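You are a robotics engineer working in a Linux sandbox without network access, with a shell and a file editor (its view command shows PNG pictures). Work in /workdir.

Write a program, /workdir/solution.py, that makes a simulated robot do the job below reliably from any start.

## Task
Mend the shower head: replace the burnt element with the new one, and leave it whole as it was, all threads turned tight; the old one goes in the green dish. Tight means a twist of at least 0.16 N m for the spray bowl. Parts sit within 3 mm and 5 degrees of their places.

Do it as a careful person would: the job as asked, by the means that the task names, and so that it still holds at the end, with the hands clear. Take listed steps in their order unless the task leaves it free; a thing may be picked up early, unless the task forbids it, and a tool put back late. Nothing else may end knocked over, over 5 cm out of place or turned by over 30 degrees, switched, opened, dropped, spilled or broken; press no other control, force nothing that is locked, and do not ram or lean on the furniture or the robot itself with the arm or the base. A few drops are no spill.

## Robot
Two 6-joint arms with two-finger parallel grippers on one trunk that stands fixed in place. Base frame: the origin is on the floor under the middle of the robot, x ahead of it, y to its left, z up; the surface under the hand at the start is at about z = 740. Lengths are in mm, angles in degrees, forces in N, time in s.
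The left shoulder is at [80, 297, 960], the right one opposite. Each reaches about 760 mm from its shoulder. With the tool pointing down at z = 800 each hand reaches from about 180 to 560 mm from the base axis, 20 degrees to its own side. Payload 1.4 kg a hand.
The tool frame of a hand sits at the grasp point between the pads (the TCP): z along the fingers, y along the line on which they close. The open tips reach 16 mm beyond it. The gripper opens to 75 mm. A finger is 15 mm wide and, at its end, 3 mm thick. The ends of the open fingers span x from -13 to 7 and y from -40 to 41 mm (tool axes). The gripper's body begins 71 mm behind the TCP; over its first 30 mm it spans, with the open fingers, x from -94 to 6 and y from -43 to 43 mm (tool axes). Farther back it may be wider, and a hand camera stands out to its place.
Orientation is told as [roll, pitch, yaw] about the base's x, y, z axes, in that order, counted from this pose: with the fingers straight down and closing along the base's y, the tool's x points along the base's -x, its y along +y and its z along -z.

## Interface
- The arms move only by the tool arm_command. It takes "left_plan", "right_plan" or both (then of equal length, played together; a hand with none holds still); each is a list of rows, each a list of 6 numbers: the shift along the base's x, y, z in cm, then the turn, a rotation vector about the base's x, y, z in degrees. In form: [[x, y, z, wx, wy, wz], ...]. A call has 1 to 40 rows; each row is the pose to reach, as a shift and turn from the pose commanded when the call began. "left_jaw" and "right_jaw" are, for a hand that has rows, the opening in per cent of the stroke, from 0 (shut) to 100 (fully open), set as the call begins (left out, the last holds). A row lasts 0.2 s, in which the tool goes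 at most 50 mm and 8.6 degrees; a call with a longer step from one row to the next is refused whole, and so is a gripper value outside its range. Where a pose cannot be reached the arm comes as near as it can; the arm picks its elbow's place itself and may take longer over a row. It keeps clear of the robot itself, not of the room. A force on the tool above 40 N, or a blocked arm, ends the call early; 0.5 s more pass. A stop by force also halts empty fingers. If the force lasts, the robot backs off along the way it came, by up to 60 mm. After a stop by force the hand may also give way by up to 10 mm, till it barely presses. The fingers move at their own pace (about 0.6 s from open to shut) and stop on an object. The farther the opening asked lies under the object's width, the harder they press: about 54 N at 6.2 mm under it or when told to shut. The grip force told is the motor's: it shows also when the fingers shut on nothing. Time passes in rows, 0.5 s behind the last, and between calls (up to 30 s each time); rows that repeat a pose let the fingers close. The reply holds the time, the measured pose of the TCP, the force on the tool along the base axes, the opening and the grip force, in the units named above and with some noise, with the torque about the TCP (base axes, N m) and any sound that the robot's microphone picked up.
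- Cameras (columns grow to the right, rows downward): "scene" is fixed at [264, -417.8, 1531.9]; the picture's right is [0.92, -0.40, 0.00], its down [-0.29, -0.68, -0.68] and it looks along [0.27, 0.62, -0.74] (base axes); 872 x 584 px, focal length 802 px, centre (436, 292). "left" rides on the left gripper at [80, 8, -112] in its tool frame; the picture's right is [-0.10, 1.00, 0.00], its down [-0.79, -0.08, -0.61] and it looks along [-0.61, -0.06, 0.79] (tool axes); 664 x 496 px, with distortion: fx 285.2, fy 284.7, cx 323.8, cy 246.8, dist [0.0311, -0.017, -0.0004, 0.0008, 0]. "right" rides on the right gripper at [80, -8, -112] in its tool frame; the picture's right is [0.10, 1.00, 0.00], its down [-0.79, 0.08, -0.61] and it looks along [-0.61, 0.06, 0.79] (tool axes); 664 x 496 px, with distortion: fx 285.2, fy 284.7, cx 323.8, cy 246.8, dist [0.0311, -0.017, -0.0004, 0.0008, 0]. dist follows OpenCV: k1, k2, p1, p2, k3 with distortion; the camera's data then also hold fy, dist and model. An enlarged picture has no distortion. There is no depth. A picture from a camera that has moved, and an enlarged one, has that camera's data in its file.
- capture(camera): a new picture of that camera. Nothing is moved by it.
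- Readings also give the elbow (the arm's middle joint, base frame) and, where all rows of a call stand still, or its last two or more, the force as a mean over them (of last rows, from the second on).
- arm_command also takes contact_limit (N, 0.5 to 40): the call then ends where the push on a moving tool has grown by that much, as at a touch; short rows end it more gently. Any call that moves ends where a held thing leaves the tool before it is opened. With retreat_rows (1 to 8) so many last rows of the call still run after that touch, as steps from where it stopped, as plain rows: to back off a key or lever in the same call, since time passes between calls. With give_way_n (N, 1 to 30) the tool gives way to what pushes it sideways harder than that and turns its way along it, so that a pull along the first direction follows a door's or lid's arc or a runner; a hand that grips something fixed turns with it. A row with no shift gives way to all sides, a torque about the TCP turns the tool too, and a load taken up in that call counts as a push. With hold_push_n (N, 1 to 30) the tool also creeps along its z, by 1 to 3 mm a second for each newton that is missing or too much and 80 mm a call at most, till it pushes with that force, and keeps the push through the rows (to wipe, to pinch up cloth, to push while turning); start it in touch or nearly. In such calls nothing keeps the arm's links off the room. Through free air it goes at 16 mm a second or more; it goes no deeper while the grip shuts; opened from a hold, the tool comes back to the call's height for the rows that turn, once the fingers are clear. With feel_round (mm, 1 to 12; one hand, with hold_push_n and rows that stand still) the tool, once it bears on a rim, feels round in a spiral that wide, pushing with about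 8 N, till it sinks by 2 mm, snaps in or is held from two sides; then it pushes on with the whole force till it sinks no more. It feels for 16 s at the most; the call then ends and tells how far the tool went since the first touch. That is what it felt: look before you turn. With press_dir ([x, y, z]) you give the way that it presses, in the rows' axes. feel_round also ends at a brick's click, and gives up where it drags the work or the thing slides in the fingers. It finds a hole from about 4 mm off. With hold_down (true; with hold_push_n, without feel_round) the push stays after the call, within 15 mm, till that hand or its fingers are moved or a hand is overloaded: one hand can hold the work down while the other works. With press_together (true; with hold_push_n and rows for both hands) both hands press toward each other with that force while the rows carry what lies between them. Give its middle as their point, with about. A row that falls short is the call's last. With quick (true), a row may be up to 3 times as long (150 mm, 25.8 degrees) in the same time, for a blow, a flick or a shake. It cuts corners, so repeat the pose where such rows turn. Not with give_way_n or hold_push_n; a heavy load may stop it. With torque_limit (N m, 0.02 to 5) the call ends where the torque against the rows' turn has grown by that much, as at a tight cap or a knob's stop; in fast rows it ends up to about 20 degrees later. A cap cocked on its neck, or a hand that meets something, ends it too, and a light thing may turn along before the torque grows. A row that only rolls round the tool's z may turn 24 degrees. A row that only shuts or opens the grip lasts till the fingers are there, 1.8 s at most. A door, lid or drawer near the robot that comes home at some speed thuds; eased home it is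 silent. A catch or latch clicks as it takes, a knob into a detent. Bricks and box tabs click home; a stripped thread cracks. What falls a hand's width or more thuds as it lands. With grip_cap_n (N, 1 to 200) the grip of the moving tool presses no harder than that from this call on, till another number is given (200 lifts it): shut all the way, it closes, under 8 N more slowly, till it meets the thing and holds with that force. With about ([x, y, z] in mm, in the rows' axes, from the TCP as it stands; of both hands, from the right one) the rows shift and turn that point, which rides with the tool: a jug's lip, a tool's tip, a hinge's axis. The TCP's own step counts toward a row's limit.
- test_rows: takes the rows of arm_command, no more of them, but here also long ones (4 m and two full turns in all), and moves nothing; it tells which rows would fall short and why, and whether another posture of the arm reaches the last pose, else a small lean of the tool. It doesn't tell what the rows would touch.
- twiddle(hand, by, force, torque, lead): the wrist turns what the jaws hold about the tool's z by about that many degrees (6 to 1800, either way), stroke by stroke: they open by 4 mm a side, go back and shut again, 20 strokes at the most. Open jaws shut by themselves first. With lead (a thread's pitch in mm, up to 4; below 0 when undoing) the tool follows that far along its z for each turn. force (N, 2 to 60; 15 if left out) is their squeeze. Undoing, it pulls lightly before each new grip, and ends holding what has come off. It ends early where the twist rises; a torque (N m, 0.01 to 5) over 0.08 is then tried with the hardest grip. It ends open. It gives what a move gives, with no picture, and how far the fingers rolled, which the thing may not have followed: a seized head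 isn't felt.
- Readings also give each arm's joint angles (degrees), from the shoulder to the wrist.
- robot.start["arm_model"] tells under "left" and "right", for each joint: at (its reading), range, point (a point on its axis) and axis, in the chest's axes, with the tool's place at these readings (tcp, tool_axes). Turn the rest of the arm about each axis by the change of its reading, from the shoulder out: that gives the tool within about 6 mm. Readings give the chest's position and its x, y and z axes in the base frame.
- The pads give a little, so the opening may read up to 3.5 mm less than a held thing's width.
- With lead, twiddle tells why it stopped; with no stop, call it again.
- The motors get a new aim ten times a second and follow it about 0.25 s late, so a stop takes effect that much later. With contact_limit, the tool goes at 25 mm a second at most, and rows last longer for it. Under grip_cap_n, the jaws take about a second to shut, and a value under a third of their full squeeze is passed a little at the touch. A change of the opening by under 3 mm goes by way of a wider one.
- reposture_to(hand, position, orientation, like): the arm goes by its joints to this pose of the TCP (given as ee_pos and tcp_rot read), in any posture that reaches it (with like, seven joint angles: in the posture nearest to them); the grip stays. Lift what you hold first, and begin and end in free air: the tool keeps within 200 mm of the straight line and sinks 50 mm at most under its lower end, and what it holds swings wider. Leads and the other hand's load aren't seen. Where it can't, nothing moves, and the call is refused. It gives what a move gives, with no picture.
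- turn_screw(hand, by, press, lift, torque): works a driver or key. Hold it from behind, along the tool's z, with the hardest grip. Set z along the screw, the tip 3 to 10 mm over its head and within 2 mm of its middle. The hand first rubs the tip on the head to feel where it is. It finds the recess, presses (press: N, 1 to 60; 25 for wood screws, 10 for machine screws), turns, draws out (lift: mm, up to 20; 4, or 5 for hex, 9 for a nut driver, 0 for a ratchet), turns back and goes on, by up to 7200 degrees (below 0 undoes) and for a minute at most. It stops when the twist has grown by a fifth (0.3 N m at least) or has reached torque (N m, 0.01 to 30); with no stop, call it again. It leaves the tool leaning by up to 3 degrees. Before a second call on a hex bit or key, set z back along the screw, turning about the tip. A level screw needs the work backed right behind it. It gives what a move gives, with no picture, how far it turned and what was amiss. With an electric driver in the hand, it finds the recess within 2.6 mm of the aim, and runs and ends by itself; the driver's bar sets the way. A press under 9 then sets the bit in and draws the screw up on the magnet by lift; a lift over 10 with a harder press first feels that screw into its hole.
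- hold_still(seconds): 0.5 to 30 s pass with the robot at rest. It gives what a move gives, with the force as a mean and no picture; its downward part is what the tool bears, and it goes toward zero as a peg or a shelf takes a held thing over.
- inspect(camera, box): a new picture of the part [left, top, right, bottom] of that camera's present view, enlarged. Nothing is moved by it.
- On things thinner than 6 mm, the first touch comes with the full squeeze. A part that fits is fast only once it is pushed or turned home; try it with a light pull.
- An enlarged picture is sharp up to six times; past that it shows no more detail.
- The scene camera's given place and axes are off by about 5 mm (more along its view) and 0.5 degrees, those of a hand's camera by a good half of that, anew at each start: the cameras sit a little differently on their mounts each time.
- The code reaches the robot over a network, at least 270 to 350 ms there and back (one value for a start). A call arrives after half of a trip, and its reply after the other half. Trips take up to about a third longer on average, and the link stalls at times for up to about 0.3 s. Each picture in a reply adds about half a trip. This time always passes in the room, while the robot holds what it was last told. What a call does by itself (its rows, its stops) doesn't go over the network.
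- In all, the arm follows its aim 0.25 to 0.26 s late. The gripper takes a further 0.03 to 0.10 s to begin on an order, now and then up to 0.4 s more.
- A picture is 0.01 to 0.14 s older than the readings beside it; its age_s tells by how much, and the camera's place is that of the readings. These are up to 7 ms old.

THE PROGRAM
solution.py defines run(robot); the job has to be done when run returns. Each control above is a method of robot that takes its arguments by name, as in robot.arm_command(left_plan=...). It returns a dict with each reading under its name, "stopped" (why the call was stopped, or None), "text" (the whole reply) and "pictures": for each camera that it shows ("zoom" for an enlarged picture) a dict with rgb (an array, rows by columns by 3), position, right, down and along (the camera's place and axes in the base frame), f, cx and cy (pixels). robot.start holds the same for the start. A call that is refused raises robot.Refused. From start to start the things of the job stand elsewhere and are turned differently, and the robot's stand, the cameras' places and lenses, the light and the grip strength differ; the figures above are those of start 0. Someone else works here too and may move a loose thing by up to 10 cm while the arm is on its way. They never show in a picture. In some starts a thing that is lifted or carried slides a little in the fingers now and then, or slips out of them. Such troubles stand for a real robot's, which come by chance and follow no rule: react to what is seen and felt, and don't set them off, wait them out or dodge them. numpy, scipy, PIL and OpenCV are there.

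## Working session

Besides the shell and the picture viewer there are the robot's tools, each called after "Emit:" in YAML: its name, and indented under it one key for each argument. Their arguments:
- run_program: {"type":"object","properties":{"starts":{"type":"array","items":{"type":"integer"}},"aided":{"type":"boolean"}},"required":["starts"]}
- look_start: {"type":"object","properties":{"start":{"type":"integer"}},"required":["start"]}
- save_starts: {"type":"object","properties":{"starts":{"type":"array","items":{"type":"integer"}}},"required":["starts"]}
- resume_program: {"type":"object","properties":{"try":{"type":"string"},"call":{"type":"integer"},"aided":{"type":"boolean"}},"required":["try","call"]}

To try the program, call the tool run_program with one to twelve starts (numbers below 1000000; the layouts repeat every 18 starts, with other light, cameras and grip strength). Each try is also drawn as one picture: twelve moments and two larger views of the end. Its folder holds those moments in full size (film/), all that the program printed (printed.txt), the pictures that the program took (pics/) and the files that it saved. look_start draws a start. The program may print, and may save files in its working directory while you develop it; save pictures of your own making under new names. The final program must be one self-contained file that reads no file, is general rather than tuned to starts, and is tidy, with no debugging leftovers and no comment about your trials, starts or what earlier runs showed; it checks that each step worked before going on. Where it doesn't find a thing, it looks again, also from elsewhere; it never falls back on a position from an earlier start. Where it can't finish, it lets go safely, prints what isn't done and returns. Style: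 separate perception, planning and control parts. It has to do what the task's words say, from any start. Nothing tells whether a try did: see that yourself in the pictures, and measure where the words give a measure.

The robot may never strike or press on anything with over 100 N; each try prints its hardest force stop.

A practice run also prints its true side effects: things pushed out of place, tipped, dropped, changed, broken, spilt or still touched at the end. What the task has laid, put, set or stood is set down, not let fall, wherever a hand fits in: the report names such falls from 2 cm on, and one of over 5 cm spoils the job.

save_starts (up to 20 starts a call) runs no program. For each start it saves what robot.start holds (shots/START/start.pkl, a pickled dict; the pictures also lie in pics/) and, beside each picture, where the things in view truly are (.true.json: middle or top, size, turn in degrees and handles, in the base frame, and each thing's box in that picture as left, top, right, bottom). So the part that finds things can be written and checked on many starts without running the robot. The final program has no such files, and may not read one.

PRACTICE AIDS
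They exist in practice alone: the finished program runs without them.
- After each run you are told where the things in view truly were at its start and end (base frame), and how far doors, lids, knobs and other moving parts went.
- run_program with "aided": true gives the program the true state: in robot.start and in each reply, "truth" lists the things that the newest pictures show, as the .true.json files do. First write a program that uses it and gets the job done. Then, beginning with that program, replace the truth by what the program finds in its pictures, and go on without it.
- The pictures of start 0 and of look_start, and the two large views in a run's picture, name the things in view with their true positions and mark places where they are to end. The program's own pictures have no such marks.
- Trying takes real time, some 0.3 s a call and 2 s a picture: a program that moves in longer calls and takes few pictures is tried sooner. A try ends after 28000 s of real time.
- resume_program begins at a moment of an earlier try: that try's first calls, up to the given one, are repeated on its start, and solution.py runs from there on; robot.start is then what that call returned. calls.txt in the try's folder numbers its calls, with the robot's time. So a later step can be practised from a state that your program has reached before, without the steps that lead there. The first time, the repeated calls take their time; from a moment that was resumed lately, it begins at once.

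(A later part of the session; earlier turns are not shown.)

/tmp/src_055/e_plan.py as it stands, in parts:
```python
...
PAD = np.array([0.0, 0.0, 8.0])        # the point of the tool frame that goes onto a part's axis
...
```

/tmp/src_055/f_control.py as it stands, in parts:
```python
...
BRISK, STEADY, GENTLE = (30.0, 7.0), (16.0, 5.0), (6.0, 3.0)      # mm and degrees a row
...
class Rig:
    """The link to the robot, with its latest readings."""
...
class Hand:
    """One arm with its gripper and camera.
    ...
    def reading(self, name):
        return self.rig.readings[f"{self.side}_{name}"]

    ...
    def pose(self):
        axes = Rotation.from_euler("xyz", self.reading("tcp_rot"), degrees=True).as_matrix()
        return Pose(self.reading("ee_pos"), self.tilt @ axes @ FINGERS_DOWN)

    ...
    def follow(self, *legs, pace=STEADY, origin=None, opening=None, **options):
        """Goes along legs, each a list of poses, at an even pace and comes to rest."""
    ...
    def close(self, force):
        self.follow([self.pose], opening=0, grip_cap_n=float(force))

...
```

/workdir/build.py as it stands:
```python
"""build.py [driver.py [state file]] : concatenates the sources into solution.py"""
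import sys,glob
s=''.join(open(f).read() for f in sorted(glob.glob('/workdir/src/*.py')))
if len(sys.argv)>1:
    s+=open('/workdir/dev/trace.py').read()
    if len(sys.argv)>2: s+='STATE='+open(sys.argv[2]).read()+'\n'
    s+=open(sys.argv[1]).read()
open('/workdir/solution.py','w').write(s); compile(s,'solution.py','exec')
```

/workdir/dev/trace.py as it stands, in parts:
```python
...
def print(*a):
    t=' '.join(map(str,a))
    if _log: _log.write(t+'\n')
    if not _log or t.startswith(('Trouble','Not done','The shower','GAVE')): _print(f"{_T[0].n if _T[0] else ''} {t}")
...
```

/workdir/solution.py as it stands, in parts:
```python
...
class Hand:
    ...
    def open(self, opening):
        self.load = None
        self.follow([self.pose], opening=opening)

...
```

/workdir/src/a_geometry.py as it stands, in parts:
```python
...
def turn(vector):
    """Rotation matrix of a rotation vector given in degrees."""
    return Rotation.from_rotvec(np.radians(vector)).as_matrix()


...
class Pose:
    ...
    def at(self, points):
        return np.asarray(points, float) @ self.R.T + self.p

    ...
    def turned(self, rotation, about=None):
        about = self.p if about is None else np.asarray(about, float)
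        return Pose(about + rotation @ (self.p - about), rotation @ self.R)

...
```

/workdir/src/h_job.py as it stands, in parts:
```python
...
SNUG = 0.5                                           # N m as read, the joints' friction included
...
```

```bash
cd /workdir; cat src/f_control.py; cat src/g_bench.py
```

```text
# ======================================================================================
# Control
# ======================================================================================

FULL_OPENING = 75.0
BRISK, STEADY, GENTLE = (30.0, 7.0), (16.0, 5.0), (6.0, 3.0)      # mm and degrees a row
HOP = 12.0
HEADROOM = 28.0                        # under what is carried, which may slide down in the fingers


class Trouble(Exception):
    """A step that didn't work."""


class Lost(Trouble):
    """A part is no longer where it was expected, in the hand or on the board."""


class Rig:
    """The link to the robot, with its latest readings."""

    def __init__(self, robot):
        self.robot = robot
        self.readings = dict(robot.start)
        self.sounds = ""
        self.wide = {name: View(picture) for name, picture in robot.start["pictures"].items()}
        self.gains = {name: white_balance(view) for name, view in self.wide.items()}

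    def call(self, control, **arguments):
        try:
            reply = getattr(self.robot, control)(**arguments)
        except self.robot.Refused as refusal:
            raise Trouble(f"{control} was refused: {refusal}") from refusal
        self.readings.update(reply)
        self.sounds += "".join(line for line in reply["text"].splitlines() if line.startswith("heard"))
        return reply

    def listen(self):
        """What was heard since the last listening."""
        sounds, self.sounds = self.sounds, ""
        return sounds

    def picture(self, name, point=None, radius=None):
        """A camera's whole picture, or an enlarged one of a ball (in the camera's frame)."""
        if point is None:
            picture = self.call("capture", camera=name)["pictures"][name]
        else:
            wide, depth = self.wide[name], max(point[2], 40.0)
            half = wide.size / 2 * np.clip(2 * wide.f * radius / depth / wide.size[1], 1 / 6, 1)
            middle = np.clip(wide.centre + wide.f * point[:2] / depth, half, wide.size - half)
            box = [int(round(edge)) for edge in (*(middle - half), *(middle + half))]
            picture = self.call("inspect", camera=name, box=box)["pictures"]["zoom"]
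        return balanced(picture, self.gains[name])


class SceneCamera:
    """The fixed camera; `offset` makes it agree with the left hand."""

    def __init__(self, rig):
        self.rig = rig
        self.offset = np.zeros(3)

    def look(self, point=None, radius=None):
        local = None if point is None else self.rig.wide["scene"].camera.local(point - self.offset)
        picture = self.rig.picture("scene", local, radius)
        return View(picture, camera=camera_of(picture).shifted(self.offset))


class Hand:
    """One arm with its gripper and camera.

    The joints read a few degrees off, so poses are levelled by `tilt`, which is taken from
    upright parts that the camera sees, and the camera's place is set right on the fingers.
    """

    def __init__(self, rig, side):
        self.rig, self.side = rig, side
        self.tilt = np.eye(3)
        self.eye = self.mount = self.pose.inverse() @ rig.wide[side].camera
        self.load = self.grip = self.grip_width = None

    def reading(self, name):
        return self.rig.readings[f"{self.side}_{name}"]

    @property
    def pose(self):
        axes = Rotation.from_euler("xyz", self.reading("tcp_rot"), degrees=True).as_matrix()
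        return Pose(self.reading("ee_pos"), self.tilt @ axes @ FINGERS_DOWN)

    @property
    def yaw(self):
        """The heading of the fingers, counted the way that the wrist can turn."""
        return tool_yaw(self.side, self.pose)

    @property
    def width(self):
        return float(self.reading("width"))

    @property
    def held(self):
        return self.pose @ self.grip

    @property
    def body(self):
        return Body(self.width, self.load and self.load.shape, self.grip)

    def look(self, point=None, radius=None, masked=True):
        local = None if point is None else (self.pose @ self.eye).local(point)
        picture = self.rig.picture(self.side, local, radius)
        tool = camera_of(picture) @ self.mount.inverse()
        self.rig.readings[f"{self.side}_ee_pos"] = tool.p
        self.rig.readings[f"{self.side}_tcp_rot"] = Rotation.from_matrix(tool.R @ FINGERS_DOWN).as_euler("xyz", True)
        hulls = [self.pose.at(hull) for hull in hand_hulls(self.width)] if masked else []
        return View(picture, hulls, self.pose @ self.eye)

    def calibrate(self):
        """Finds where the camera really sits, from the outline of the open fingers."""
        view = self.look(self.pose.at(Z * -12), 50, masked=False)
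        fit = locate(view, finger_outline(FULL_OPENING), self.pose, 8, sway=(4, 0.05, 0.05))
        if fit.share > 0.6:
            self.eye = fit.pose.inverse() @ view.camera
        return fit.share > 0.6

    def level(self, seen, *others, true_axis=Z):
        """Takes a part whose true axis is known as the plumb line; returns the poses set right."""
        correction = swing(seen.axis, true_axis)
        self.tilt = correction @ self.tilt
        return [pose.turned(correction, self.pose.p) for pose in (seen, *others)]

    def play(self, poses, origin=None, **options):
        """Plays poses as rows, counted from `origin` (the present pose). Returns why it stopped."""
        origin = origin or self.pose
        for first in range(0, len(poses), 40):
            rows = [[*map(float, (pose.p - origin.p) / 10), *map(float, turn_vector(pose.R @ origin.R.T))]
                    for pose in poses[first:first + 40]]
            reply = self.rig.call("arm_command", **{f"{self.side}_plan": rows}, **options)
            if reply["stopped"]:
                return reply["stopped"]
            origin = poses[first:first + 40][-1]
        return None

    def follow(self, *legs, pace=STEADY, origin=None, opening=None, **options):
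        """Goes along legs, each a list of poses, at an even pace and comes to rest."""
        if opening is not None:
            options[f"{self.side}_jaw"] = float(np.clip(100 * opening / FULL_OPENING, 0, 100))
        rows = [origin or self.pose]
        for leg in legs:
            rows += paced(rows[-1], leg, *pace)
        stop = self.play(rows[1:] + rows[-1:], origin, **options)
        if self.load and self.width < self.grip_width / 2:
            part, self.load = self.load, None
            part.lose(self.held)
            raise Lost(f"the {part.name} slipped out of the fingers")
        return stop

    def hop(self, goal, *before, pace=GENTLE, **options):
        """Goes to a pose nearby, always with the same descent: the joints' friction then acts alike."""
        up = HOP * unit(Z - 0.25 * unit(flat(goal.p - ARM_BASES[self.side])))
        start = before[-1][-1] if before else self.pose
        rise = [start.shifted(Z * max(goal.p[2] + up[2] - start.p[2], 0))]
        descent = [[goal.shifted(up * share)] for share in (1, 0.55, 0.25, 0.1, 0)]
        return self.follow(*before, rise, *descent, pace=pace, **options)

    def shift(self, offset, pace=GENTLE, **options):
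        return self.follow([self.pose.shifted(offset)], pace=pace, **options)

    def back_off(self):
        """Lifts the empty fingers off whatever they touch, then draws them back."""
        lifted = self.pose.shifted(Z * 45)
        self.follow([lifted], [lifted.shifted(-70 * lifted.axis)])

    def travel(self, goal, obstacles, opening=None):
        """Goes to a pose over whatever stands in the way."""
        body = self.body if opening is None else Body(max(opening, self.width))
        way = route(self.side, self.pose, goal, body, obstacles, HEADROOM)
        stop = self.follow(way, pace=STEADY if self.load else BRISK, opening=opening)
        if np.linalg.norm(self.pose.p - goal.p) > 30:
            raise Trouble(f"the {self.side} hand didn't get to its goal ({stop or 'out of reach'})")

    def turn_along(self, way, rise, **options):
        """Turns the hand round a knob along a rehearsed way, rising meanwhile."""
        poses = []
        for f in np.linspace(0, len(way) - 1, 40):
            k = min(int(f), len(way) - 2)
            a, b = way[k], way[k + 1]
            axes = turn((f - k) * turn_vector(b.R @ a.R.T)) @ a.R
            pad = a.at(PAD) + (f - k) * (b.at(PAD) - a.at(PAD)) + Z * rise * f / (len(way) - 1)
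            poses.append(Pose(pad - axes @ PAD, axes))
        return self.follow(poses[1:], origin=poses[0], **options)

    def holding(self, place):
        """The tool pose that has the load at a pose."""
        return place @ self.grip.inverse()

    def standing_on(self, spot, yaw):
        """The load's pose when it stands on a spot, with the hand at a yaw."""
        return Pose(spot, turn(Z * (yaw - self.yaw)) @ swing(self.held.axis, Z) @ self.held.R)

    def lying_on(self, spot, yaw):
        """The load's pose when it lies on a spot; one that stands is tipped away from the hand."""
        shape, axis = self.load.shape, self.held.axis
        top = flat(axis) if self.held.lying else turn(Z * self.yaw) @ X * axis[2]
        axes = turn(Z * (yaw - self.yaw)) @ swing(axis, unit(top) - Z * shape.taper) @ self.held.R
        return Pose(spot + Z * shape.radius - axes @ Z * shape.height / 2, axes)

    def open(self, opening):
        self.load = None
        self.follow([self.pose], opening=opening)

    def close(self, force):
        self.follow([self.pose], opening=0, grip_cap_n=float(force))

    def downward(self, slant):
        """A way down that draws back by `slant` a mm: leaning fingers tend to push outward."""
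        return turn(Z * self.yaw) @ [-slant, 0, -1]

    def pushing(self, force, slant=0.0):
        """The options with which a move keeps up a downward push."""
        return {"hold_push_n": float(force), "press_dir": unit(self.downward(slant)).tolist()}

    def press(self, force, seconds=1.0, slant=0.0, **options):
        """Creeps down till the tool pushes with a force."""
        return self.play([self.pose] * int(seconds * 5), **self.pushing(force, slant), **options)


# ======================================================================================
# Handling: finding, taking and putting down parts
# ======================================================================================

Grasp = namedtuple("Grasp", "yaw lean hold aside", defaults=(None, None, 0.0))
LOW_LEAN = 54.0                        # from which the hand's camera sees under what is held


class Part:
    """A part: its shape and colour, how it is held, and where it was last seen."""

    def __init__(self, name, shape, colour=None, hold=0.0, width=0.0, lean=30.0, force=40.0):
        self.name, self.shape, self.colour = name, shape, colour
        self.hold, self.width, self.lean, self.force = hold, width, lean, force
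        self.place, self.missing = None, False

    @property
    def middle(self):
        return self.place.at(Z * self.shape.height / 2)

    @property
    def opening(self):
        return min(self.width + (16 if self.place.lying else 24), FULL_OPENING)

    @property
    def bulky(self):
        return 2 * self.shape.radius > FULL_OPENING

    @property
    def taken_by_rim(self):
        return self.bulky and self.place.upturned

    def lose(self, last_place):
        self.place, self.missing = last_place, True

    def tool(self, grasp, lift=0.0):
        """The tool pose of a grasp, whose yaw and lean count as if the part were first set straight.

        For a lying part the yaw counts from the heading of its top.
        """
        point = self.place.at(Z * (grasp.hold or self.hold))
        pose = grasp_pose(point, grasp.yaw + self.place.lying * heading(self.place.axis), grasp.lean or self.lean)
        pose = pose @ Pose(Y * grasp.aside)
        if self.place.tilt > 8:
            pose = pose.turned(swing(Z, self.place.upward), point)
        away = -pose.axis if self.bulky and self.place.lying else Z
        return pose.shifted(away * lift + Z * self.place.lying * (2 + 12 * abs(pose.R[2, 1])))

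    def grasps(self, side, any_way):
        """The grasps to choose from; unless `any_way`, those with which it can be held upright."""
        yaws = yaws_around(side, self.place.p)
        if self.taken_by_rim:
            rim = self.shape.radius - BOWL_WALL / 2
            return [Grasp(yaw, 48, 7, aside) for yaw in yaws for aside in (-rim, rim)]
        if self.place.upturned:
            return [Grasp(yaw, LOW_LEAN, self.shape.height - self.hold) for yaw in yaws]
        if not self.place.lying:
            return [Grasp(yaw, lean) for yaw in yaws for lean in np.arange(self.lean, 61, 6)]
        if self.bulky or not any_way:
            return [Grasp(yaw, LOW_LEAN) for yaw in (0, -10, 10, -20, 20)]
        return [Grasp(yaw, lean + slant, hold) for yaw, lean in ((0, 90), (180, -90))
                for slant in (-15, 0, 15, 30, 45) for hold in (self.hold, self.shape.height / 2)]


class Bench:
    """Both hands and what they know of the work board."""

    def __init__(self, robot):
        self.rig = Rig(robot)
        self.hands = self.left, self.right = Hand(self.rig, "left"), Hand(self.rig, "right")
        self.scene = SceneCamera(self.rig)
        self.housing = Part("housing", HOUSING)
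        self.bowl = Part("spray bowl", BOWL, is_blue, hold=69.5, width=33, lean=32)
        self.chamber = Part("chamber", CHAMBER, is_dull, hold=38, width=53, force=30)
        self.burnt = Part("burnt element", ELEMENT, is_dull, hold=38, width=31, force=45)
        self.new = Part("new element", ELEMENT, is_red, hold=38, width=31, lean=LOW_LEAN, force=45)
        self.parts = [self.bowl, self.chamber, self.burnt, self.new]
        self.dish = None
        self.clutter = []

    # ---- what is where

    def unheld(self):
        return [part for part in self.parts if part.place and part not in (self.left.load, self.right.load)]

    def obstacles(self, *without):
        housing = self.housing.place
        if housing is None:
            return Obstacles([(*WORK_AREA.mean(0), BOARD_TOP + 115, 600)])
        posts = [(*housing.p[:2], BOARD_TOP + RIM, 53)] + [(*point[:2], BOARD_TOP + 12, 25) for point in self.clutter]
        posts += [(*housing.at([x, y, 0])[:2], BOARD_TOP + 33, radius) for x, y, radius in CRADLE]
        if self.dish and self.dish not in without:
            posts += [(*self.dish.at([x, y, 0])[:2], BOARD_TOP + 22, 34) for x in (-28, 28) for y in (-28, 28)]
        for part in self.unheld():
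            if part not in without:
                droop = part.shape.radius * np.hypot(*part.place.axis[:2])
                posts += [(*(part.place.at(Z * h) + Z * droop), part.shape.radius) for h in (0, part.shape.height)]
        return Obstacles(posts, housing)

    def from_housing(self, point):
        return np.linalg.norm(flat(point - self.housing.place.p))

    def at_housing(self, part):
        return self.from_housing(part.middle) < 45

    def board_spots(self, xs, ys):
        """Points of the board, given from the housing."""
        return [flat(self.housing.place.at([x, y, 0])) + Z * BOARD_TOP for x in xs for y in ys]

    def note_head(self, housing):
        """Notes the place of the closed shower head and of what is in it."""
        self.housing.place = housing
        self.chamber.place, self.burnt.place = housing.shifted(Z * FLOOR), housing.shifted(Z * ELEMENT_SEAT)

    def adopt(self, housing):
        """Notes where the left hand finds the head, and moves along what was seen from afar."""
        offset = flat(housing.p - self.housing.place.p)
        self.scene.offset += offset
        self.dish, self.new.place = self.dish.shifted(offset), self.new.place.shifted(offset)
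        self.clutter = [point + offset for point in self.clutter]
        self.note_head(housing)

    # ---- searching

    def rest(self, hand):
        goal = resting_pose(hand.side, self.rig.wide["scene"].camera.p)
        hand.tilt = np.eye(3)
        if hand.load is None and np.linalg.norm(hand.pose.p - goal.p) > 30:
            hand.travel(goal, self.obstacles(), FULL_OPENING)

    def hover(self, hand, point, distance):
        """Brings a hand's camera to where it looks down on a point."""
        goal, obstacles = viewpoint(hand.side, point, distance), self.obstacles()
        hand.travel(goal.shifted(Z * max(obstacles.lift(hand.body.pegs(goal), HEADROOM), 0)), obstacles)

    def views(self, last_place=None):
        """Cameras to search with, from one place after another."""
        for hand in self.hands:
            self.rest(hand)
        yield self.scene
        lookouts = [(450, y, 400) for y in (340, 130, -90, 20)]
        if last_place:
            lookouts.insert(0, (min(last_place.p[0], 560), last_place.p[1], 300))
        for x, y, distance in lookouts:
            hand = self.left if y > 30 else self.right
            if hand.load is None:
                self.hover(hand, np.array([x, y, BOARD_TOP]), distance)
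                yield hand
                self.rest(hand)
        yield self.scene

    def find_shower_head(self):
        for camera in self.views():
            wide = camera.look()
            for knob in patches(wide, is_blue, BOARD_TOP + 102, 50)[:3]:
                guess = Pose([*knob[:2], BOARD_TOP + BOWL_SEAT])
                view = camera.look(guess.at(Z * 20), 125)
                fit = locate(view, BOWL, guess, 45)
                yaw = board_heading(wide, knob) if fit.share > 0.4 else None
                if yaw is not None:
                    self.bowl.place = Pose(at_height(view, fit.pose, BOWL, guess.p[2] + BOWL.height / 2).p)
                    self.note_head(Pose(self.bowl.place.p - Z * BOWL_SEAT, turn(Z * yaw)))
                    low, high = BOARD_SPAN + [[30, 30], [-30, -30]]
                    wood = ((point, self.housing.place.local(point)[:2])
                            for point in patches(wide, is_wood, BOARD_TOP + 8, 400))
                    self.clutter = [point for point, at in wood
                                    if np.all((at > low) & (at < high)) and np.linalg.norm(at) > 125]
                    return
        raise Trouble("the shower head isn't to be seen")

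    def see_dish(self, camera):
        """Looks for the dish: near its last place if it has one, then anywhere."""
        view = camera.look()
        for near in ([self.dish.p] if self.dish else []) + patches(view, is_green, BOARD_TOP + 16, 1500)[:2]:
            fit = find_dish(view, near, 130)
            if fit.share > 0.45:
                self.dish = fit.pose
                return True
        return False

    def camera_on_dish(self):
        for camera in self.views():
            if self.see_dish(camera):
                return camera
        raise Trouble("the green dish isn't to be seen")

    def grounded(self, view, pose, shape):
        """A pose found in a picture, moved along the line of sight onto the housing or else the board."""
        on_board, on_housing = (at_height(view, pose, shape, BOARD_TOP + rise + shape.middle_height(pose.axis))
                                for rise in (0, BOWL_SEAT))
        return on_housing if self.from_housing(on_housing.at(Z * shape.height / 2)) < 45 else on_board

    def before_card(self, point):
        """Whether a point lies short of the card, whose drawings look like the parts."""
        return self.housing.place.local(point)[0] < BOARD_SPAN[1, 0] - 15

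    def hunt(self, part):
        """Searches the whole board and the housing for a part, however it has come to rest."""
        spots = self.board_spots(range(-180, 181, 60), range(-360, 361, 60))
        seat = flat(self.housing.place.p) + Z * (BOARD_TOP + BOWL_SEAT)
        best = Fit(None)
        for number, camera in enumerate(self.views(part.place)):
            likely = [spot for spot in likely_spots(camera.look(), part.shape, part.colour, spots)
                      if self.before_card(spot) and self.from_housing(spot) > 30]
            for spot in likely[:2] + [seat] + likely[2:5]:
                if best.share < 0.72:
                    view = camera.look(spot + Z * part.shape.height / 2, part.shape.height + 25)
                    fit = fit_resting(view, part.shape, part.colour, spot)
                    place = self.grounded(view, fit.pose, part.shape)
                    best = better(best, Fit(place, fit.share * self.before_card(place.at(Z * part.shape.height / 2))))
            if best.share > max(0.72 - 0.04 * number, 0.6):
                part.place, part.missing = best.pose, False
                return
        raise Trouble(f"the {part.name} isn't to be seen")

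    def find(self, part):
        if part.missing or part.place is None:
            self.hunt(part)
        return part

    # ---- looking closely

    def close_look(self, hand, part, place, reach):
        """An enlarged picture of the place where a part should be."""
        return hand.look(place.at(Z * part.shape.height * 0.55), 1.3 * max(part.shape.radius, 26) + reach)

    def sight(self, hand, part, reach=8.0):
        """Looks at a part near its last place and notes where it is."""
        for span in (reach, reach + 20):
            view = self.close_look(hand, part, part.place, span)
            fit = right_way_round(view, part.shape, locate(view, part.shape, part.place, span))
            fit = sharpened(view, fit) if part is self.bowl else fit
            if fit.share > 0.45:
                break
        else:
            part.missing = True
            raise Lost(f"the {part.name} isn't where it was")
        believed, part.place = part.place, hand.level(fit.pose)[0] if fit.pose.tilt < 8 else fit.pose
        if part.place.axis @ believed.axis < 0:
            raise Trouble(f"the {part.name} lies the other way round")

    def check_grip(self, hand):
        """Notes how the held part sits, as it may slide or swing in the fingers; tells whether it was seen."""
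        part, best = hand.load, Fit(None)
        for reach, swings in ((8.0, [0]), (24.0, [0, -10, 10, -20, 20])):
            if best.share < 0.62:
                view = self.close_look(hand, part, hand.held, reach)
                guesses = [hand.pose @ hand.grip.turned(turn(Y * angle), PAD) for angle in swings]
                fit = better(*(locate(view, part.shape, guess, reach, sway=(10.0, 10.0, 0.01)) for guess in guesses))
                fit = sharpened(view, fit) if part is self.bowl else fit
                best = better(best, Fit(hand.pose.inverse() @ fit.pose, fit.share))
        if best.share > 0.4:
            hand.grip = best.pose
        return best.share > 0.4

    # ---- taking

    def best_grasp(self, hand, part, limit=None, any_way=False):
        """The easiest grasp and its merit; `limit` caps the merit of a tool pose."""
        inside = [other for other in self.unheld() if np.linalg.norm(flat(other.middle - part.middle)) < 25]
        body, obstacles = Body(part.opening), self.obstacles(part, *inside)
        plans = []
        for grasp in part.grasps(hand.side, any_way):
            tool = part.tool(grasp)
            merit = min(ease(hand.side, [tool, tool.shifted(Z * 50)], body, obstacles), limit(tool) if limit else 99)
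            awkward = (abs(tool_yaw(hand.side, tool) - bearing(hand.side, tool.p)) / 200 + 10 * abs(tool.R[2, 1])
                       + angle_between(tool.axis, -Z) / 40)
            plans.append((merit - awkward, grasp, merit))
        return max(plans, key=lambda plan: plan[0])[1:]

    def home_in(self, hand, part, grasp, lift=0.0, within=1.5, opening=None):
        """Brings the open fingers to a part, or over it, by sight."""
        for attempt in range(5):
            goal = part.tool(grasp, lift)
            if attempt and np.linalg.norm(goal.p - hand.pose.p) < within + 0.2 * attempt:
                return
            hand.hop(goal, opening=opening)
            if hand.reading("wrist_force")[2] > 12:
                hand.shift(Z * 20)
            self.sight(hand, part)

    def reach_for(self, hand, part, grasp):
        """Comes from afar to just over a part; falling short, it still takes a nearer look at it."""
        try:
            hand.travel(part.tool(grasp, 45), self.obstacles(), FULL_OPENING)
        finally:
            self.sight(hand, part, 48)
        self.home_in(hand, part, grasp, 22, 3.0, part.opening)

    def come_to(self, hand, part, limit=None, any_way=False):
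        """Brings the open fingers round a part; one that lies badly for this is first moved aside."""
        grasp, merit = self.best_grasp(hand, self.find(part), limit, any_way)
        if part.place.upturned or merit < 0 and (part.place.lying or not self.at_housing(part)):
            merits = {other: self.best_grasp(other, part, any_way=True)[1] for other in self.hands}
            mover = hand if merits[hand] > 0 else max(merits, key=merits.get)
            if part.place.upturned or merits[mover] > merit + 2:
                self.move_aside(mover, part, hand)
                grasp, merit = self.best_grasp(hand, part, limit, any_way)
        if merit < -40:
            part.missing = True
            raise Lost(f"the {part.name} seems to lie out of reach")
        self.reach_for(hand, part, grasp)
        self.home_in(hand, part, grasp)

    def take(self, hand, part):
        hand.close(60 if part.taken_by_rim else part.force)
        if hand.width < 1 or abs(hand.width - (BOWL_WALL if part.taken_by_rim else part.width)) > 5:
            self.let_go(hand, part)
            part.lose(part.place)
            raise Lost(f"the fingers missed the {part.name}")
        hand.load, hand.grip, hand.grip_width = part, hand.pose.inverse() @ part.place, hand.width

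    def stand_up(self, hand):
        """Lifts a part that was taken lying and turns it upright."""
        if hand.held.lying:
            obstacles = self.obstacles()
            goal = hand.holding(hand.standing_on(hand.held.p + Z * 25, bearing(hand.side, hand.held.p)))
            hand.travel(goal.shifted(Z * max(obstacles.lift(hand.body.pegs(goal), HEADROOM), 0)), obstacles)

    def fetch(self, hand, part, limit=None):
        """Takes a part, wherever it is, and holds it upright."""
        if hand.load is not part:
            self.come_to(hand, part, limit)
            self.take(hand, part)
        self.stand_up(hand)

    # ---- putting down

    def let_go(self, hand, part, lift=30.0):
        hand.open(10 if hand.load and hand.grip_width < 8 else part.opening)
        hand.shift(lift * (-hand.pose.axis if part.place.lying else Z), STEADY)

    def parking_place(self, hand, taker):
        """Where to stand the hand's load, out of the way of the work and in reach of `taker`."""
        part, obstacles = hand.load, self.obstacles()

        def merit(spot):
            tools = {side: grasp_pose(spot + Z * part.hold, bearing(side, spot), part.lean)
                     for side in (hand.side, taker.side)}
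            away = self.from_housing(spot)
            return (min(obstacles.clearance(load_pegs(part.shape, Pose(spot))) - 55, 0)
                    + min(away - part.shape.radius - 192, 0) - away / 20
                    + min(35, *(joint_margin(side, tool) for side, tool in tools.items()))
                    + min(obstacles.clearance(hand.body.pegs(tools[hand.side])), 30))
        spot = max(self.board_spots(range(-40, 161, 20), range(-280, 281, 20)), key=merit)
        return hand.standing_on(spot, bearing(hand.side, spot))

    def laying_place(self, hand, taker):
        """Where to lay the hand's load so that `taker` can take it and stand it up."""
        part, obstacles = hand.load, self.obstacles()
        body, trial = Body(part.width + 16), copy.copy(part)

        def merit(place):
            trial.place = place
            taking = ease(taker.side, [trial.tool(Grasp(0, LOW_LEAN), lift) for lift in (0, 50)], body, obstacles)
            tool = hand.holding(place)
            laying = ease(hand.side, [tool.shifted(d) for d in (0, Z * 40, Z * 10 - 40 * tool.axis)], body, obstacles)
            return min(taking, laying) - np.linalg.norm(place.p - hand.held.p) / 120
        room = max(part.shape.radius, 25)
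        spots = [spot for spot in self.board_spots(np.arange(room - 95, 141, 30), np.arange(room - 325, 326 - room, 30))
                 if obstacles.clearance(np.array([[*spot, room]])) > 20]
        return max((hand.lying_on(spot, yaw) for spot in spots for yaw in yaws_around(hand.side, spot)[::3]), key=merit)

    def put_down(self, hand, place):
        """Sets the held part down at a pose and lets go."""
        part = hand.load
        hand.travel(hand.holding(place).shifted(Z * HEADROOM), self.obstacles())
        if self.check_grip(hand):
            hand.follow([hand.holding(place).shifted(Z * 12)], pace=GENTLE)
        hand.press(2, 3.6)
        part.place = hand.held
        self.let_go(hand, part)
        self.sight(hand, part, 12)

    def put_aside(self, hand, taker):
        """Stands the load aside, or lays it there if it is an element or isn't upright."""
        laid = hand.held.tilt > 50 or hand.load.shape is ELEMENT
        self.put_down(hand, (self.laying_place if laid else self.parking_place)(hand, taker))
        if hand is not taker:
            self.rest(hand)

    def move_aside(self, mover, part, taker):
        """Takes a part in whatever way is easiest and puts it where `taker` gets at it."""
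        if mover is not taker:
            self.rest(taker)
        grasp, _ = self.best_grasp(mover, part, any_way=True)
        self.reach_for(mover, part, grasp)
        self.home_in(mover, part, grasp)
        self.take(mover, part)
        self.put_aside(mover, taker)
```

```bash
cd /workdir; cat > dev/tight.py <<'E'

def run(robot):
    rig=Rig.__new__(Rig); rig.robot=robot; rig.readings=dict(robot.start); rig.sounds=""
    h=Hand.__new__(Hand); h.rig=rig; h.side='left'; h.tilt=np.eye(3); h.load=None
    y0=h.yaw
    print('at the last tightening step: torque',h.reading('torque')[2],'width',h.width)
    for name,step,n in (('undo',2.5,18),('tighten',-2.5,24)):
        out=[]
        for _ in range(n):
            h.follow([h.pose.turned(turn(Z*step),h.pose.at(PAD))],pace=GENTLE)
            t=h.reading('torque')[2]; out.append(f'{h.yaw-y0:.1f}:{t:.2f}')
            if step<0 and t>SNUG: break
        print(name,' '.join(out))
E
python build.py dev/tight.py; for s in 412 419 422; do tail -5 runs/058_start$s/calls.txt; echo; done
```

```text
316 684.3 s arm_command
317 685.8 s arm_command
318 687.4 s arm_command
319 691.4 s arm_command
320 697.3 s arm_command

337 746.3 s arm_command
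338 747.7 s arm_command
339 749.3 s arm_command
340 753.3 s arm_command
341 759.2 s arm_command

329 708.8 s arm_command
330 710.2 s arm_command
331 711.8 s arm_command
332 716.6 s arm_command
333 721.8 s arm_command
```

Emit:
resume_program:
  try: "058_start412"
  call: 317

```text
start 412: the program ran to its end; ended at 738 s after 42 calls; force stops 0; side effects: none; picture: runs/059_start412/film.png
truly, at the start (base frame, mm): new element middle [498.0, 121.0, 776.0], turned 136.0 degrees; spray bowl middle [475.0, 240.0, 824.0], turned -90.0 degrees; scrap dish top [372.0, 105.0, 756.0], turned -10.0 degrees; green dish middle [372.0, 105.0, 763.0], turned -10.0 degrees; shower housing middle [507.0, 240.0, 774.0], turned -90.0 degrees; shower work board middle [535.0, 240.0, 761.0], turned -90.0 degrees
truly, at the end (base frame, mm): new element middle [475.0, 242.0, 808.0], turned 89.0 degrees; spray bowl middle [475.0, 242.0, 824.0], turned -92.0 degrees; burnt element middle [392.0, 91.0, 778.0], turned -97.0 degrees; scrap dish top [372.0, 105.0, 756.0], turned -10.0 degrees; shower housing middle [506.0, 241.0, 774.0], turned -91.0 degrees; shower work board middle [535.0, 240.0, 761.0], turned -90.0 degrees; green dish middle [372.0, 105.0, 763.0], turned -10.0 degrees; shower leaflet middle [822.0, 226.0, 873.0], turned -88.0 degrees
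```

Emit:
resume_program:
  try: "058_start419"
  call: 338

```text
start 419: the program ran to its end; ended at 800 s after 42 calls; force stops 0; side effects: none; picture: runs/060_start419/film.png
truly, at the start (base frame, mm): new element middle [457.0, 153.0, 768.0], turned -154.0 degrees; spray bowl middle [475.0, 240.0, 824.0], turned -90.0 degrees; scrap dish top [475.0, -25.0, 756.0], turned -90.0 degrees; shower housing middle [507.0, 240.0, 774.0], turned -90.0 degrees; green dish middle [475.0, -25.0, 763.0], turned -90.0 degrees; shower work board middle [535.0, 240.0, 761.0], turned -90.0 degrees
truly, at the end (base frame, mm): spray bowl middle [475.0, 241.0, 824.0], turned -92.0 degrees; burnt element middle [464.0, -25.0, 772.0], turned -113.0 degrees; scrap dish top [475.0, -25.0, 756.0], turned -90.0 degrees; shower housing middle [506.0, 241.0, 774.0], turned -91.0 degrees; shower work board middle [535.0, 240.0, 761.0], turned -90.0 degrees; green dish middle [475.0, -25.0, 763.0], turned -90.0 degrees; shower leaflet middle [815.0, 240.0, 873.0], turned -90.0 degrees
```

Emit:
resume_program:
  try: "058_start422"
  call: 330

```text
start 422: the program ran to its end; ended at 761 s after 42 calls; force stops 0; side effects: none; picture: runs/061_start422/film.png
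truly, at the start (base frame, mm): new element middle [560.0, 0.0, 776.0], turned -105.0 degrees; spray bowl middle [525.0, 140.0, 824.0], turned -90.0 degrees; scrap dish top [501.0, -107.0, 756.0], turned -179.0 degrees; green dish middle [501.0, -107.0, 763.0], turned -179.0 degrees; shower housing middle [557.0, 140.0, 774.0], turned -90.0 degrees; shower work board middle [585.0, 140.0, 761.0], turned -90.0 degrees
truly, at the end (base frame, mm): spray bowl middle [525.0, 142.0, 824.0], turned -92.0 degrees; burnt element middle [480.0, -105.0, 772.0], turned -136.0 degrees; scrap dish top [501.0, -107.0, 756.0], turned -179.0 degrees; shower housing middle [556.0, 141.0, 774.0], turned -91.0 degrees; shower work board middle [585.0, 140.0, 761.0], turned -90.0 degrees; green dish middle [501.0, -107.0, 763.0], turned -179.0 degrees; shower leaflet middle [865.0, 140.0, 873.0], turned -90.0 degrees
```

```bash
cd /workdir; python build.py; md5sum solution.py /tmp/final_058.py
```

```text
6c6e484fa26eeb8f89dff2e07080153d  solution.py
6c6e484fa26eeb8f89dff2e07080153d  /tmp/final_058.py
```

```bash
cd /workdir; for d in runs/059_* runs/060_* runs/061_*; do echo $d; cat $d/printed.txt; done
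```

```text
runs/059_start412
runs/060_start419
runs/061_start422
```

```bash
cd /workdir; sed -n 1,30p solution.py; echo ...; grep -nE "open\(|pickle|truth|import |print\(|TODO|debug|trial|start [0-9]|runs?/" solution.py; awk 'length>120' solution.py | wc -l; python - <<'E'
import ast,re,collections
s=open('/workdir/solution.py').read(); t=ast.parse(s)
words=collections.Counter(re.findall(r'[A-Za-z_]\w*',s))
names=set()
for n in ast.walk(t):
    if isinstance(n,(ast.FunctionDef,ast.ClassDef)): names.add(n.name)
    if isinstance(n,ast.Name) and isinstance(n.ctx,ast.Store): names.add(n.id)
    if isinstance(n,ast.alias): names.add(n.asname or n.name)
print('used once only:',[n for n in names if words[n]<2])
E
cmp solution.py runs/058_start412/solution.py && echo same as tried
```

```text
"""Mends the shower head: opens it, swaps the burnt element for the new one and closes it again.

The left hand does the work, guided by its own camera, while the right camera watches the thread.
For pulling the burnt element, one hand holds the housing down.
Parts: geometry, models, perception, planning, control, handling, the job. Units are mm, degrees and N.
"""
import copy
import itertools
import re
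from collections import namedtuple

import cv2
import numpy as np
from scipy.spatial import cKDTree
from scipy.spatial.transform import Rotation

# ======================================================================================
# Geometry
# ======================================================================================

X, Y, Z = np.eye(3)
FINGERS_DOWN = np.diag([-1.0, 1.0, -1.0])


def unit(v):
    v = np.asarray(v, float)
    return v / np.maximum(np.linalg.norm(v, axis=-1, keepdims=True), 1e-12)


def turn(vector):
...
7:import copy
8:import itertools
9:import re
10:from collections import namedtuple
12:import cv2
13:import numpy as np
14:from scipy.spatial import cKDTree
15:from scipy.spatial.transform import Rotation
520:    trials = []
524:        trials.append((score.max(), spin, shifts[score.argmax()]))
526:    for _, spin, shift in sorted(trials, key=lambda trial: -trial[0])[:4]:
527:        trial = pose @ Pose([*shift, 0], turn(Z * spin))
528:        open_ = view.shows(view.project(trial.at(NOZZLES))) & ~BOWL.hides(trial.local(view.camera.p), NOZZLES, 0.5)
533:            nearest = spots[tree.query(view.project(trial.at(points)))[1]]
534:            trial, miss = solve_pose(view, trial, np.repeat(points, 2, 0), np.repeat(nearest, 2, 0),
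535:                                     np.tile(np.eye(2), (len(points), 1)), 1.0, spread * scale, trial, (20, 10, 10))
538:            best = Fit(trial, float(met.mean()), float(met.sum()))
1114:    def open(self, opening):
1463:        hand.open(10 if hand.load and hand.grip_width < 8 else part.opening)
1484:        body, trial = Body(part.width + 16), copy.copy(part)
1487:            trial.place = place
1488:            taking = ease(taker.side, [trial.tool(Grasp(0, LOW_LEAN), lift) for lift in (0, 50)], body, obstacles)
1605:            hand.open(self.bowl.opening)
2054:                print(f"Trouble: {trouble}")
2077:        print(f"Not done: {', '.join(left_over)}." if left_over else "The shower head is mended.")
0
used once only: ['__matmul__', 'run']
same as tried
```

```bash
cd /workdir; ls -la runs/059_* runs/060_* runs/061_*; cat dev/trace.py | head -80; tail -20 runs/059_start412/solution.py; tail -5 runs/059_start412/calls.txt
```

```text
runs/059_start412:
total 1792
drwxr-xr-x   3 agent agent    4096 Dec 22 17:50 .
drwxr-xr-x 165 agent agent    4096 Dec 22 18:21 ..
-rw-r--r--   1 agent agent    7914 Jan  1  1970 calls.txt
drwxr-xr-x   2 agent agent    4096 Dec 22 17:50 film
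-rw-r--r--   1 agent agent 1703358 Jan  1  1970 film.png
-rw-r--r--   1 agent agent     497 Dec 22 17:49 log.txt
-rw-r--r--   1 agent agent       0 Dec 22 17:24 printed.txt
-rw-r--r--   1 agent agent  105904 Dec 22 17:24 solution.py

runs/060_start419:
total 1780
drwxr-xr-x   3 agent agent    4096 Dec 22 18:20 .
drwxr-xr-x 165 agent agent    4096 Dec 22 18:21 ..
-rw-r--r--   1 agent agent    8389 Jan  1  1970 calls.txt
drwxr-xr-x   2 agent agent    4096 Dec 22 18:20 film
-rw-r--r--   1 agent agent 1684368 Jan  1  1970 film.png
-rw-r--r--   1 agent agent     498 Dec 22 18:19 log.txt
-rw-r--r--   1 agent agent       0 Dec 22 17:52 printed.txt
-rw-r--r--   1 agent agent  105904 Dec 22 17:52 solution.py

runs/061_start422:
total 1700
drwxr-xr-x   3 agent agent    4096 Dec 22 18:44 .
drwxr-xr-x 165 agent agent    4096 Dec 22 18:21 ..
-rw-r--r--   1 agent agent    8192 Jan  1  1970 calls.txt
drwxr-xr-x   2 agent agent    4096 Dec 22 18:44 film
-rw-r--r--   1 agent agent 1609199 Jan  1  1970 film.png
-rw-r--r--   1 agent agent     499 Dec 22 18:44 log.txt
-rw-r--r--   1 agent agent       0 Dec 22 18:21 printed.txt
-rw-r--r--   1 agent agent  105904 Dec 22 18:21 solution.py


# ---------------- development only ----------------
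import pickle as _pk, base64 as _b64, time as _tm
from PIL import Image as _Im
np.set_printoptions(precision=1,suppress=True,linewidth=200)
class Tracer:
    def __init__(s,robot):
        s._r=robot; s.start=robot.start; s.Refused=robot.Refused; s.n=0; s.truth={}; s.job=None; s.t=0
    def __getattr__(s,name):
        def f(**kw):
            r=getattr(s._r,name)(**kw); s.n+=1; _T[0]=s
            t=r.get('truth')
            if t is not None: s.truth={o['name']:o for o in (t['things'] if isinstance(t,dict) else t)}
            if 'time' in r and name not in('capture','inspect'):
                s.t=r['time']
                h=kw.get('hand') or ('left' if 'left_plan' in kw or 'right_plan' not in kw else 'right')
                plan=kw.get(h+'_plan'); o={k:v for k,v in kw.items() if not k.endswith('_plan')}
                ex=[l for l in r['text'].split('\n') if not l.startswith(("left joints","right joints",'left_','right_','time','chest'))]
                print(f"[{s.n}] t={r['time']} {name[:4]} {h} {len(plan) if plan else ''} {np.array(plan[-1])*[10,10,10,1,1,1] if plan else ''} {o or ''} -> p={r[h+'_ee_pos']} r={r[h+'_tcp_rot']} F={r[h+'_wrist_force']} Tz={r[h+'_torque'][2]} w={r[h+'_width']} g={r[h+'_grasp_force']} {ex or ''}")
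            else: print(f"[{s.n}] {name} {kw}")
            return r
        return f
_T=[None]; _cnt=[0]
def tr(*names):
    T=_T[0].truth
    if T: print('      TRUE',[(n,T[n]['centre'],T[n]['yaw'],T[n]['tilt']) for n in T if 'centre' in T[n] and any(k in n for k in names)])
def _name(shape):
    return next((k for k,v in globals().items() if v is shape and k.isupper()),'shape')
def _draw(view,shape,pose,others,tag):
    im=view.rgb.copy()
    p,px,n,sg=visible_edges(view,shape,pose,others)
    if len(p):
        o,c=nearest_edges(view,px,n,sg,2.5)
        for u,oo,cc in zip(px,o,c): cv2.circle(im,tuple(np.round(u*16).astype(int).tolist()),12,(0,255,0) if abs(oo)<1.2 and cc>.05 else (255,0,255),-1,cv2.LINE_AA,4)
    _cnt[0]+=1
    _Im.fromarray(im).save(f'fit{_T[0].n:03d}_{_cnt[0]:03d}_{tag}.jpg',quality=85)
_locate=locate
def locate(view,shape,guess,reach,others=(),**kw):
    f=_locate(view,shape,guess,reach,others,**kw)
    print(f"      fit {_name(shape)} p={f.pose.p} d={f.pose.p-guess.p} tilt={f.pose.axis*57.3} yaw={f.pose.yaw:.1f} share={f.share:.2f} n={f.count:.0f}")
    if DRAW: _draw(view,shape,f.pose,others,_name(shape))
    return f
_noz=fit_nozzles
def fit_nozzles(view,pose):
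    f=_noz(view,pose)
    print(f"      dots p={f.pose.p} tilt={f.pose.axis[:2]*57.3} yaw={f.pose.yaw:.1f} share={f.share:.2f} n={f.count:.0f}")
    return f
_pins=fit_pins
def fit_pins(view,pose):
    f=_pins(view,pose)
    print(f"      pins yaw={f.pose.yaw:.1f} share={f.share:.2f} n={f.count:.0f}")
    return f
_holes=fit_holes
def fit_holes(view,pose):
    f=_holes(view,pose)
    print(f"      holes yaw={f.yaw:.1f} from {pose.yaw:.1f}")
    return f
_log=open('log.txt','w',buffering=1) if 'R0' not in globals() and 'OFFLINE' not in globals() else None
_print=print
def print(*a):
    t=' '.join(map(str,a))
    if _log: _log.write(t+'\n')
    if not _log or t.startswith(('Trouble','Not done','The shower','GAVE')): _print(f"{_T[0].n if _T[0] else ''} {t}")
DRAW=True
_SH={k:v for k,v in globals().items() if isinstance(v,Shape)}
def _enc(o,job):
    if isinstance(o,Pose): return ('P',o.p.tolist(),o.R.tolist())
    if isinstance(o,np.ndarray): return ('A',o.tolist())
    if isinstance(o,Part): return ('part',(job.parts+[job.housing]).index(o))
    if isinstance(o,(list,tuple)): return ('L',[_enc(x,job) for x in o])
    if isinstance(o,(bool,str,type(None))): return ('V',o)
    if isinstance(o,(int,float,np.number)): return ('V',float(o))
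    return None
def _dec(e,job):
    return {'P':lambda:Pose(e[1],e[2]),'A':lambda:np.array(e[1]),'part':lambda:(job.parts+[job.housing])[e[1]],'L':lambda:[_dec(x,job) for x in e[1]],'V':lambda:e[1]}[e[0]]()
def checkpoint(job,tag):
    job.rig.call('hold_still',seconds=0.5)
    st={'job':{k:_enc(v,job) for k,v in vars(job).items() if k not in('parts','bowl','chamber','burnt','new','housing','hands') and _enc(v,job)},
        'places':[_enc(p.place,job) for p in job.parts+[job.housing]],
            v=View.__new__(View); v.f,v.centre,v.size,v.camera=f,np.array(c),np.array(sz),_dec(cam,None); s.wide[k]=v
    Rig.__init__=rig_init; job.__init__(R)
    for k,e in st['job'].items(): setattr(job,k,_dec(e,job))
    for p,e in zip(job.parts+[job.housing],st['places']): p.place=_dec(e,job)
    for h in (job.left,job.right):
        for k,e in st['hands'][h.side].items(): setattr(h,k,_dec(e,job))
    return job

def run(robot):
    rig=Rig.__new__(Rig); rig.robot=robot; rig.readings=dict(robot.start); rig.sounds=""
    h=Hand.__new__(Hand); h.rig=rig; h.side='left'; h.tilt=np.eye(3); h.load=None
    y0=h.yaw
    print('at the last tightening step: torque',h.reading('torque')[2],'width',h.width)
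    for name,step,n in (('undo',2.5,18),('tighten',-2.5,24)):
        out=[]
        for _ in range(n):
            h.follow([h.pose.turned(turn(Z*step),h.pose.at(PAD))],pace=GENTLE)
            t=h.reading('torque')[2]; out.append(f'{h.yaw-y0:.1f}:{t:.2f}')
            if step<0 and t>SNUG: break
        print(name,' '.join(out))
355 732.7 s arm_command
356 733.9 s arm_command
357 735.1 s arm_command
358 736.4 s arm_command
359 737.6 s arm_command
```

```bash
cd /workdir; for d in runs/059_* runs/060_* runs/061_*; do echo $d; cat $d/log.txt; done
```

```text
runs/059_start412
at the last tightening step: torque 0.02 width 57.2
undo 1.4:-0.02 3.9:-0.01 6.5:-0.03 9.0:-0.07 11.6:-0.06 14.2:-0.04 16.6:-0.02 19.1:-0.05 21.5:-0.07 23.9:-0.05 26.5:-0.08 29.0:-0.06 31.5:-0.06 33.9:-0.04 36.4:-0.06 39.0:-0.02 41.5:-0.01 43.9:-0.05
tighten 42.6:0.02 40.5:0.02 37.9:0.05 35.3:0.05 32.8:0.02 30.3:0.02 27.7:0.07 25.3:0.04 22.9:0.02 20.2:0.05 17.8:0.04 15.4:0.06 12.8:0.04 10.4:0.04 7.8:0.02 5.3:0.03 2.8:0.02 0.3:0.01 -2.3:0.08 -4.6:0.04 -7.0:0.05 -9.6:0.06 -12.0:0.05 -14.4:0.03
runs/060_start419
at the last tightening step: torque 0.05 width 56.9
undo 0.8:-0.07 3.3:-0.04 5.9:-0.05 8.3:-0.07 10.7:-0.05 13.5:-0.08 15.9:-0.05 18.2:-0.07 20.8:-0.04 23.2:-0.06 25.6:-0.06 28.4:-0.03 30.9:-0.02 33.2:-0.08 35.6:-0.06 38.4:-0.07 40.9:-0.04 43.2:-0.05
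tighten 42.4:0.03 39.9:0.07 37.4:0.06 34.9:0.04 32.6:0.03 30.0:0.05 27.5:0.05 25.0:0.02 22.4:0.03 20.1:0.02 17.3:0.05 14.9:0.08 12.5:0.05 10.0:0.04 7.6:0.02 5.0:0.05 2.5:0.07 0.0:0.04 -2.4:0.06 -5.1:0.05 -7.6:0.06 -10.2:0.05 -12.5:0.06 -15.0:0.03
runs/061_start422
at the last tightening step: torque 0.07 width 57.2
undo 1.0:-0.05 3.5:-0.04 5.9:-0.04 8.4:-0.04 10.8:-0.01 13.2:-0.07 16.1:-0.02 18.6:-0.02 21.0:-0.03 23.2:-0.04 26.0:-0.04 28.4:-0.06 30.8:-0.07 33.3:-0.01 36.0:-0.09 38.4:-0.06 40.9:-0.06 43.3:-0.09
tighten 42.6:0.06 40.1:0.03 37.4:0.06 35.0:0.05 32.5:0.04 29.9:0.08 27.5:0.04 25.2:0.03 22.6:0.09 20.1:0.02 17.6:0.05 15.1:0.01 12.5:0.00 10.2:0.02 7.5:0.02 4.9:0.05 2.6:0.06 -0.1:0.04 -2.5:0.01 -5.0:0.04 -7.5:0.05 -9.9:0.07 -12.3:-0.01 -14.9:0.02
```

```bash
cd /workdir; python - <<'E'
s=open('dev/tight.py').read()
s=s.replace("    y0=h.yaw\n","    h.close(40)\n    y0=h.yaw\n").replace("at the last tightening step","gripped again").replace("(('undo',2.5,18),('tighten',-2.5,24))","(('undo',1.5,30),('tighten',-2.5,24))")
open('dev/tight.py','w').write(s)
E
cat dev/tight.py; python build.py dev/tight.py
```

```text
def run(robot):
    rig=Rig.__new__(Rig); rig.robot=robot; rig.readings=dict(robot.start); rig.sounds=""
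    h=Hand.__new__(Hand); h.rig=rig; h.side='left'; h.tilt=np.eye(3); h.load=None
    h.close(40)
    y0=h.yaw
    print('gripped again: torque',h.reading('torque')[2],'width',h.width)
    for name,step,n in (('undo',1.5,30),('tighten',-2.5,24)):
        out=[]
        for _ in range(n):
            h.follow([h.pose.turned(turn(Z*step),h.pose.at(PAD))],pace=GENTLE)
            t=h.reading('torque')[2]; out.append(f'{h.yaw-y0:.1f}:{t:.2f}')
            if step<0 and t>SNUG: break
        print(name,' '.join(out))
```

Emit:
resume_program:
  try: "058_start422"
  call: 330

```text
start 422: the program ran to its end; ended at 772 s after 50 calls; force stops 0; side effects: shower bowl is still touched; picture: runs/062_start422/film.png
truly, at the start (base frame, mm): new element middle [560.0, 0.0, 776.0], turned -105.0 degrees; spray bowl middle [525.0, 140.0, 824.0], turned -90.0 degrees; scrap dish top [501.0, -107.0, 756.0], turned -179.0 degrees; green dish middle [501.0, -107.0, 763.0], turned -179.0 degrees; shower housing middle [557.0, 140.0, 774.0], turned -90.0 degrees; shower work board middle [585.0, 140.0, 761.0], turned -90.0 degrees
truly, at the end (base frame, mm): spray bowl middle [525.0, 142.0, 824.0], turned -92.0 degrees; burnt element middle [480.0, -105.0, 772.0], turned -136.0 degrees; scrap dish top [501.0, -107.0, 756.0], turned -179.0 degrees; shower housing middle [556.0, 141.0, 775.0], turned -91.0 degrees; shower work board middle [585.0, 140.0, 761.0], turned -90.0 degrees; green dish middle [501.0, -107.0, 763.0], turned -179.0 degrees; shower leaflet middle [865.0, 140.0, 873.0], turned -90.0 degrees
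```

```bash
cd /workdir; cp solution.py /tmp/probe_tight.py; python build.py; md5sum solution.py /tmp/final_058.py; cat runs/062_*/log.txt
```

```text
6c6e484fa26eeb8f89dff2e07080153d  solution.py
6c6e484fa26eeb8f89dff2e07080153d  /tmp/final_058.py
gripped again: torque 0.02 width 33.0
undo 0.2:-0.09 1.0:-0.14 2.1:-0.23 3.1:-0.38 4.5:-0.36 6.0:-0.37 7.7:-0.36 9.3:-0.35 10.5:-0.34 12.3:-0.30 13.5:-0.30 15.4:-0.24 17.0:-0.28 18.5:-0.24 20.3:-0.24 21.5:-0.22 23.1:-0.16 24.9:-0.14 26.8:-0.11 28.0:-0.12 29.5:-0.08 31.5:-0.07 32.8:-0.08 34.1:-0.08 35.8:-0.09 37.3:-0.07 38.8:-0.11 40.2:-0.06 41.7:-0.08 43.2:-0.08
tighten 42.5:0.08 40.2:0.09 37.3:0.09 35.3:0.06 32.8:0.12 30.3:0.09 27.8:0.08 25.5:0.12 23.4:0.13 20.8:0.18 18.5:0.21 16.1:0.18 13.8:0.24 11.6:0.30 9.3:0.33 6.8:0.33 4.4:0.39 2.1:0.34 -0.1:0.52
```

```bash
cd /workdir; cp /tmp/probe_tight.py solution.py
```

```text
(no output)
```

Emit:
resume_program:
  try: "058_start419"
  call: 338

```text
start 419: the program ran to its end; ended at 811 s after 50 calls; force stops 0; side effects: shower bowl is still touched; picture: runs/063_start419/film.png
truly, at the start (base frame, mm): new element middle [457.0, 153.0, 768.0], turned -154.0 degrees; spray bowl middle [475.0, 240.0, 824.0], turned -90.0 degrees; scrap dish top [475.0, -25.0, 756.0], turned -90.0 degrees; shower housing middle [507.0, 240.0, 774.0], turned -90.0 degrees; green dish middle [475.0, -25.0, 763.0], turned -90.0 degrees; shower work board middle [535.0, 240.0, 761.0], turned -90.0 degrees
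truly, at the end (base frame, mm): spray bowl middle [476.0, 242.0, 825.0], turned -91.0 degrees; burnt element middle [464.0, -25.0, 772.0], turned -113.0 degrees; scrap dish top [475.0, -25.0, 756.0], turned -90.0 degrees; shower housing middle [507.0, 241.0, 775.0], turned -91.0 degrees; shower work board middle [535.0, 240.0, 761.0], turned -90.0 degrees; green dish middle [475.0, -25.0, 763.0], turned -90.0 degrees; shower leaflet middle [815.0, 240.0, 873.0], turned -90.0 degrees
```

Emit:
resume_program:
  try: "058_start412"
  call: 317

```text
start 412: the program ran to its end; ended at 748 s after 50 calls; force stops 0; side effects: shower bowl is still touched; picture: runs/064_start412/film.png
truly, at the start (base frame, mm): new element middle [498.0, 121.0, 776.0], turned 136.0 degrees; spray bowl middle [475.0, 240.0, 824.0], turned -90.0 degrees; scrap dish top [372.0, 105.0, 756.0], turned -10.0 degrees; green dish middle [372.0, 105.0, 763.0], turned -10.0 degrees; shower housing middle [507.0, 240.0, 774.0], turned -90.0 degrees; shower work board middle [535.0, 240.0, 761.0], turned -90.0 degrees
truly, at the end (base frame, mm): spray bowl middle [476.0, 242.0, 824.0], turned -91.0 degrees; burnt element middle [392.0, 92.0, 778.0], turned -97.0 degrees; scrap dish top [372.0, 105.0, 756.0], turned -10.0 degrees; shower housing middle [507.0, 241.0, 775.0], turned -91.0 degrees; shower work board middle [535.0, 240.0, 761.0], turned -90.0 degrees; green dish middle [372.0, 105.0, 763.0], turned -10.0 degrees; shower leaflet middle [822.0, 226.0, 873.0], turned -88.0 degrees
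```

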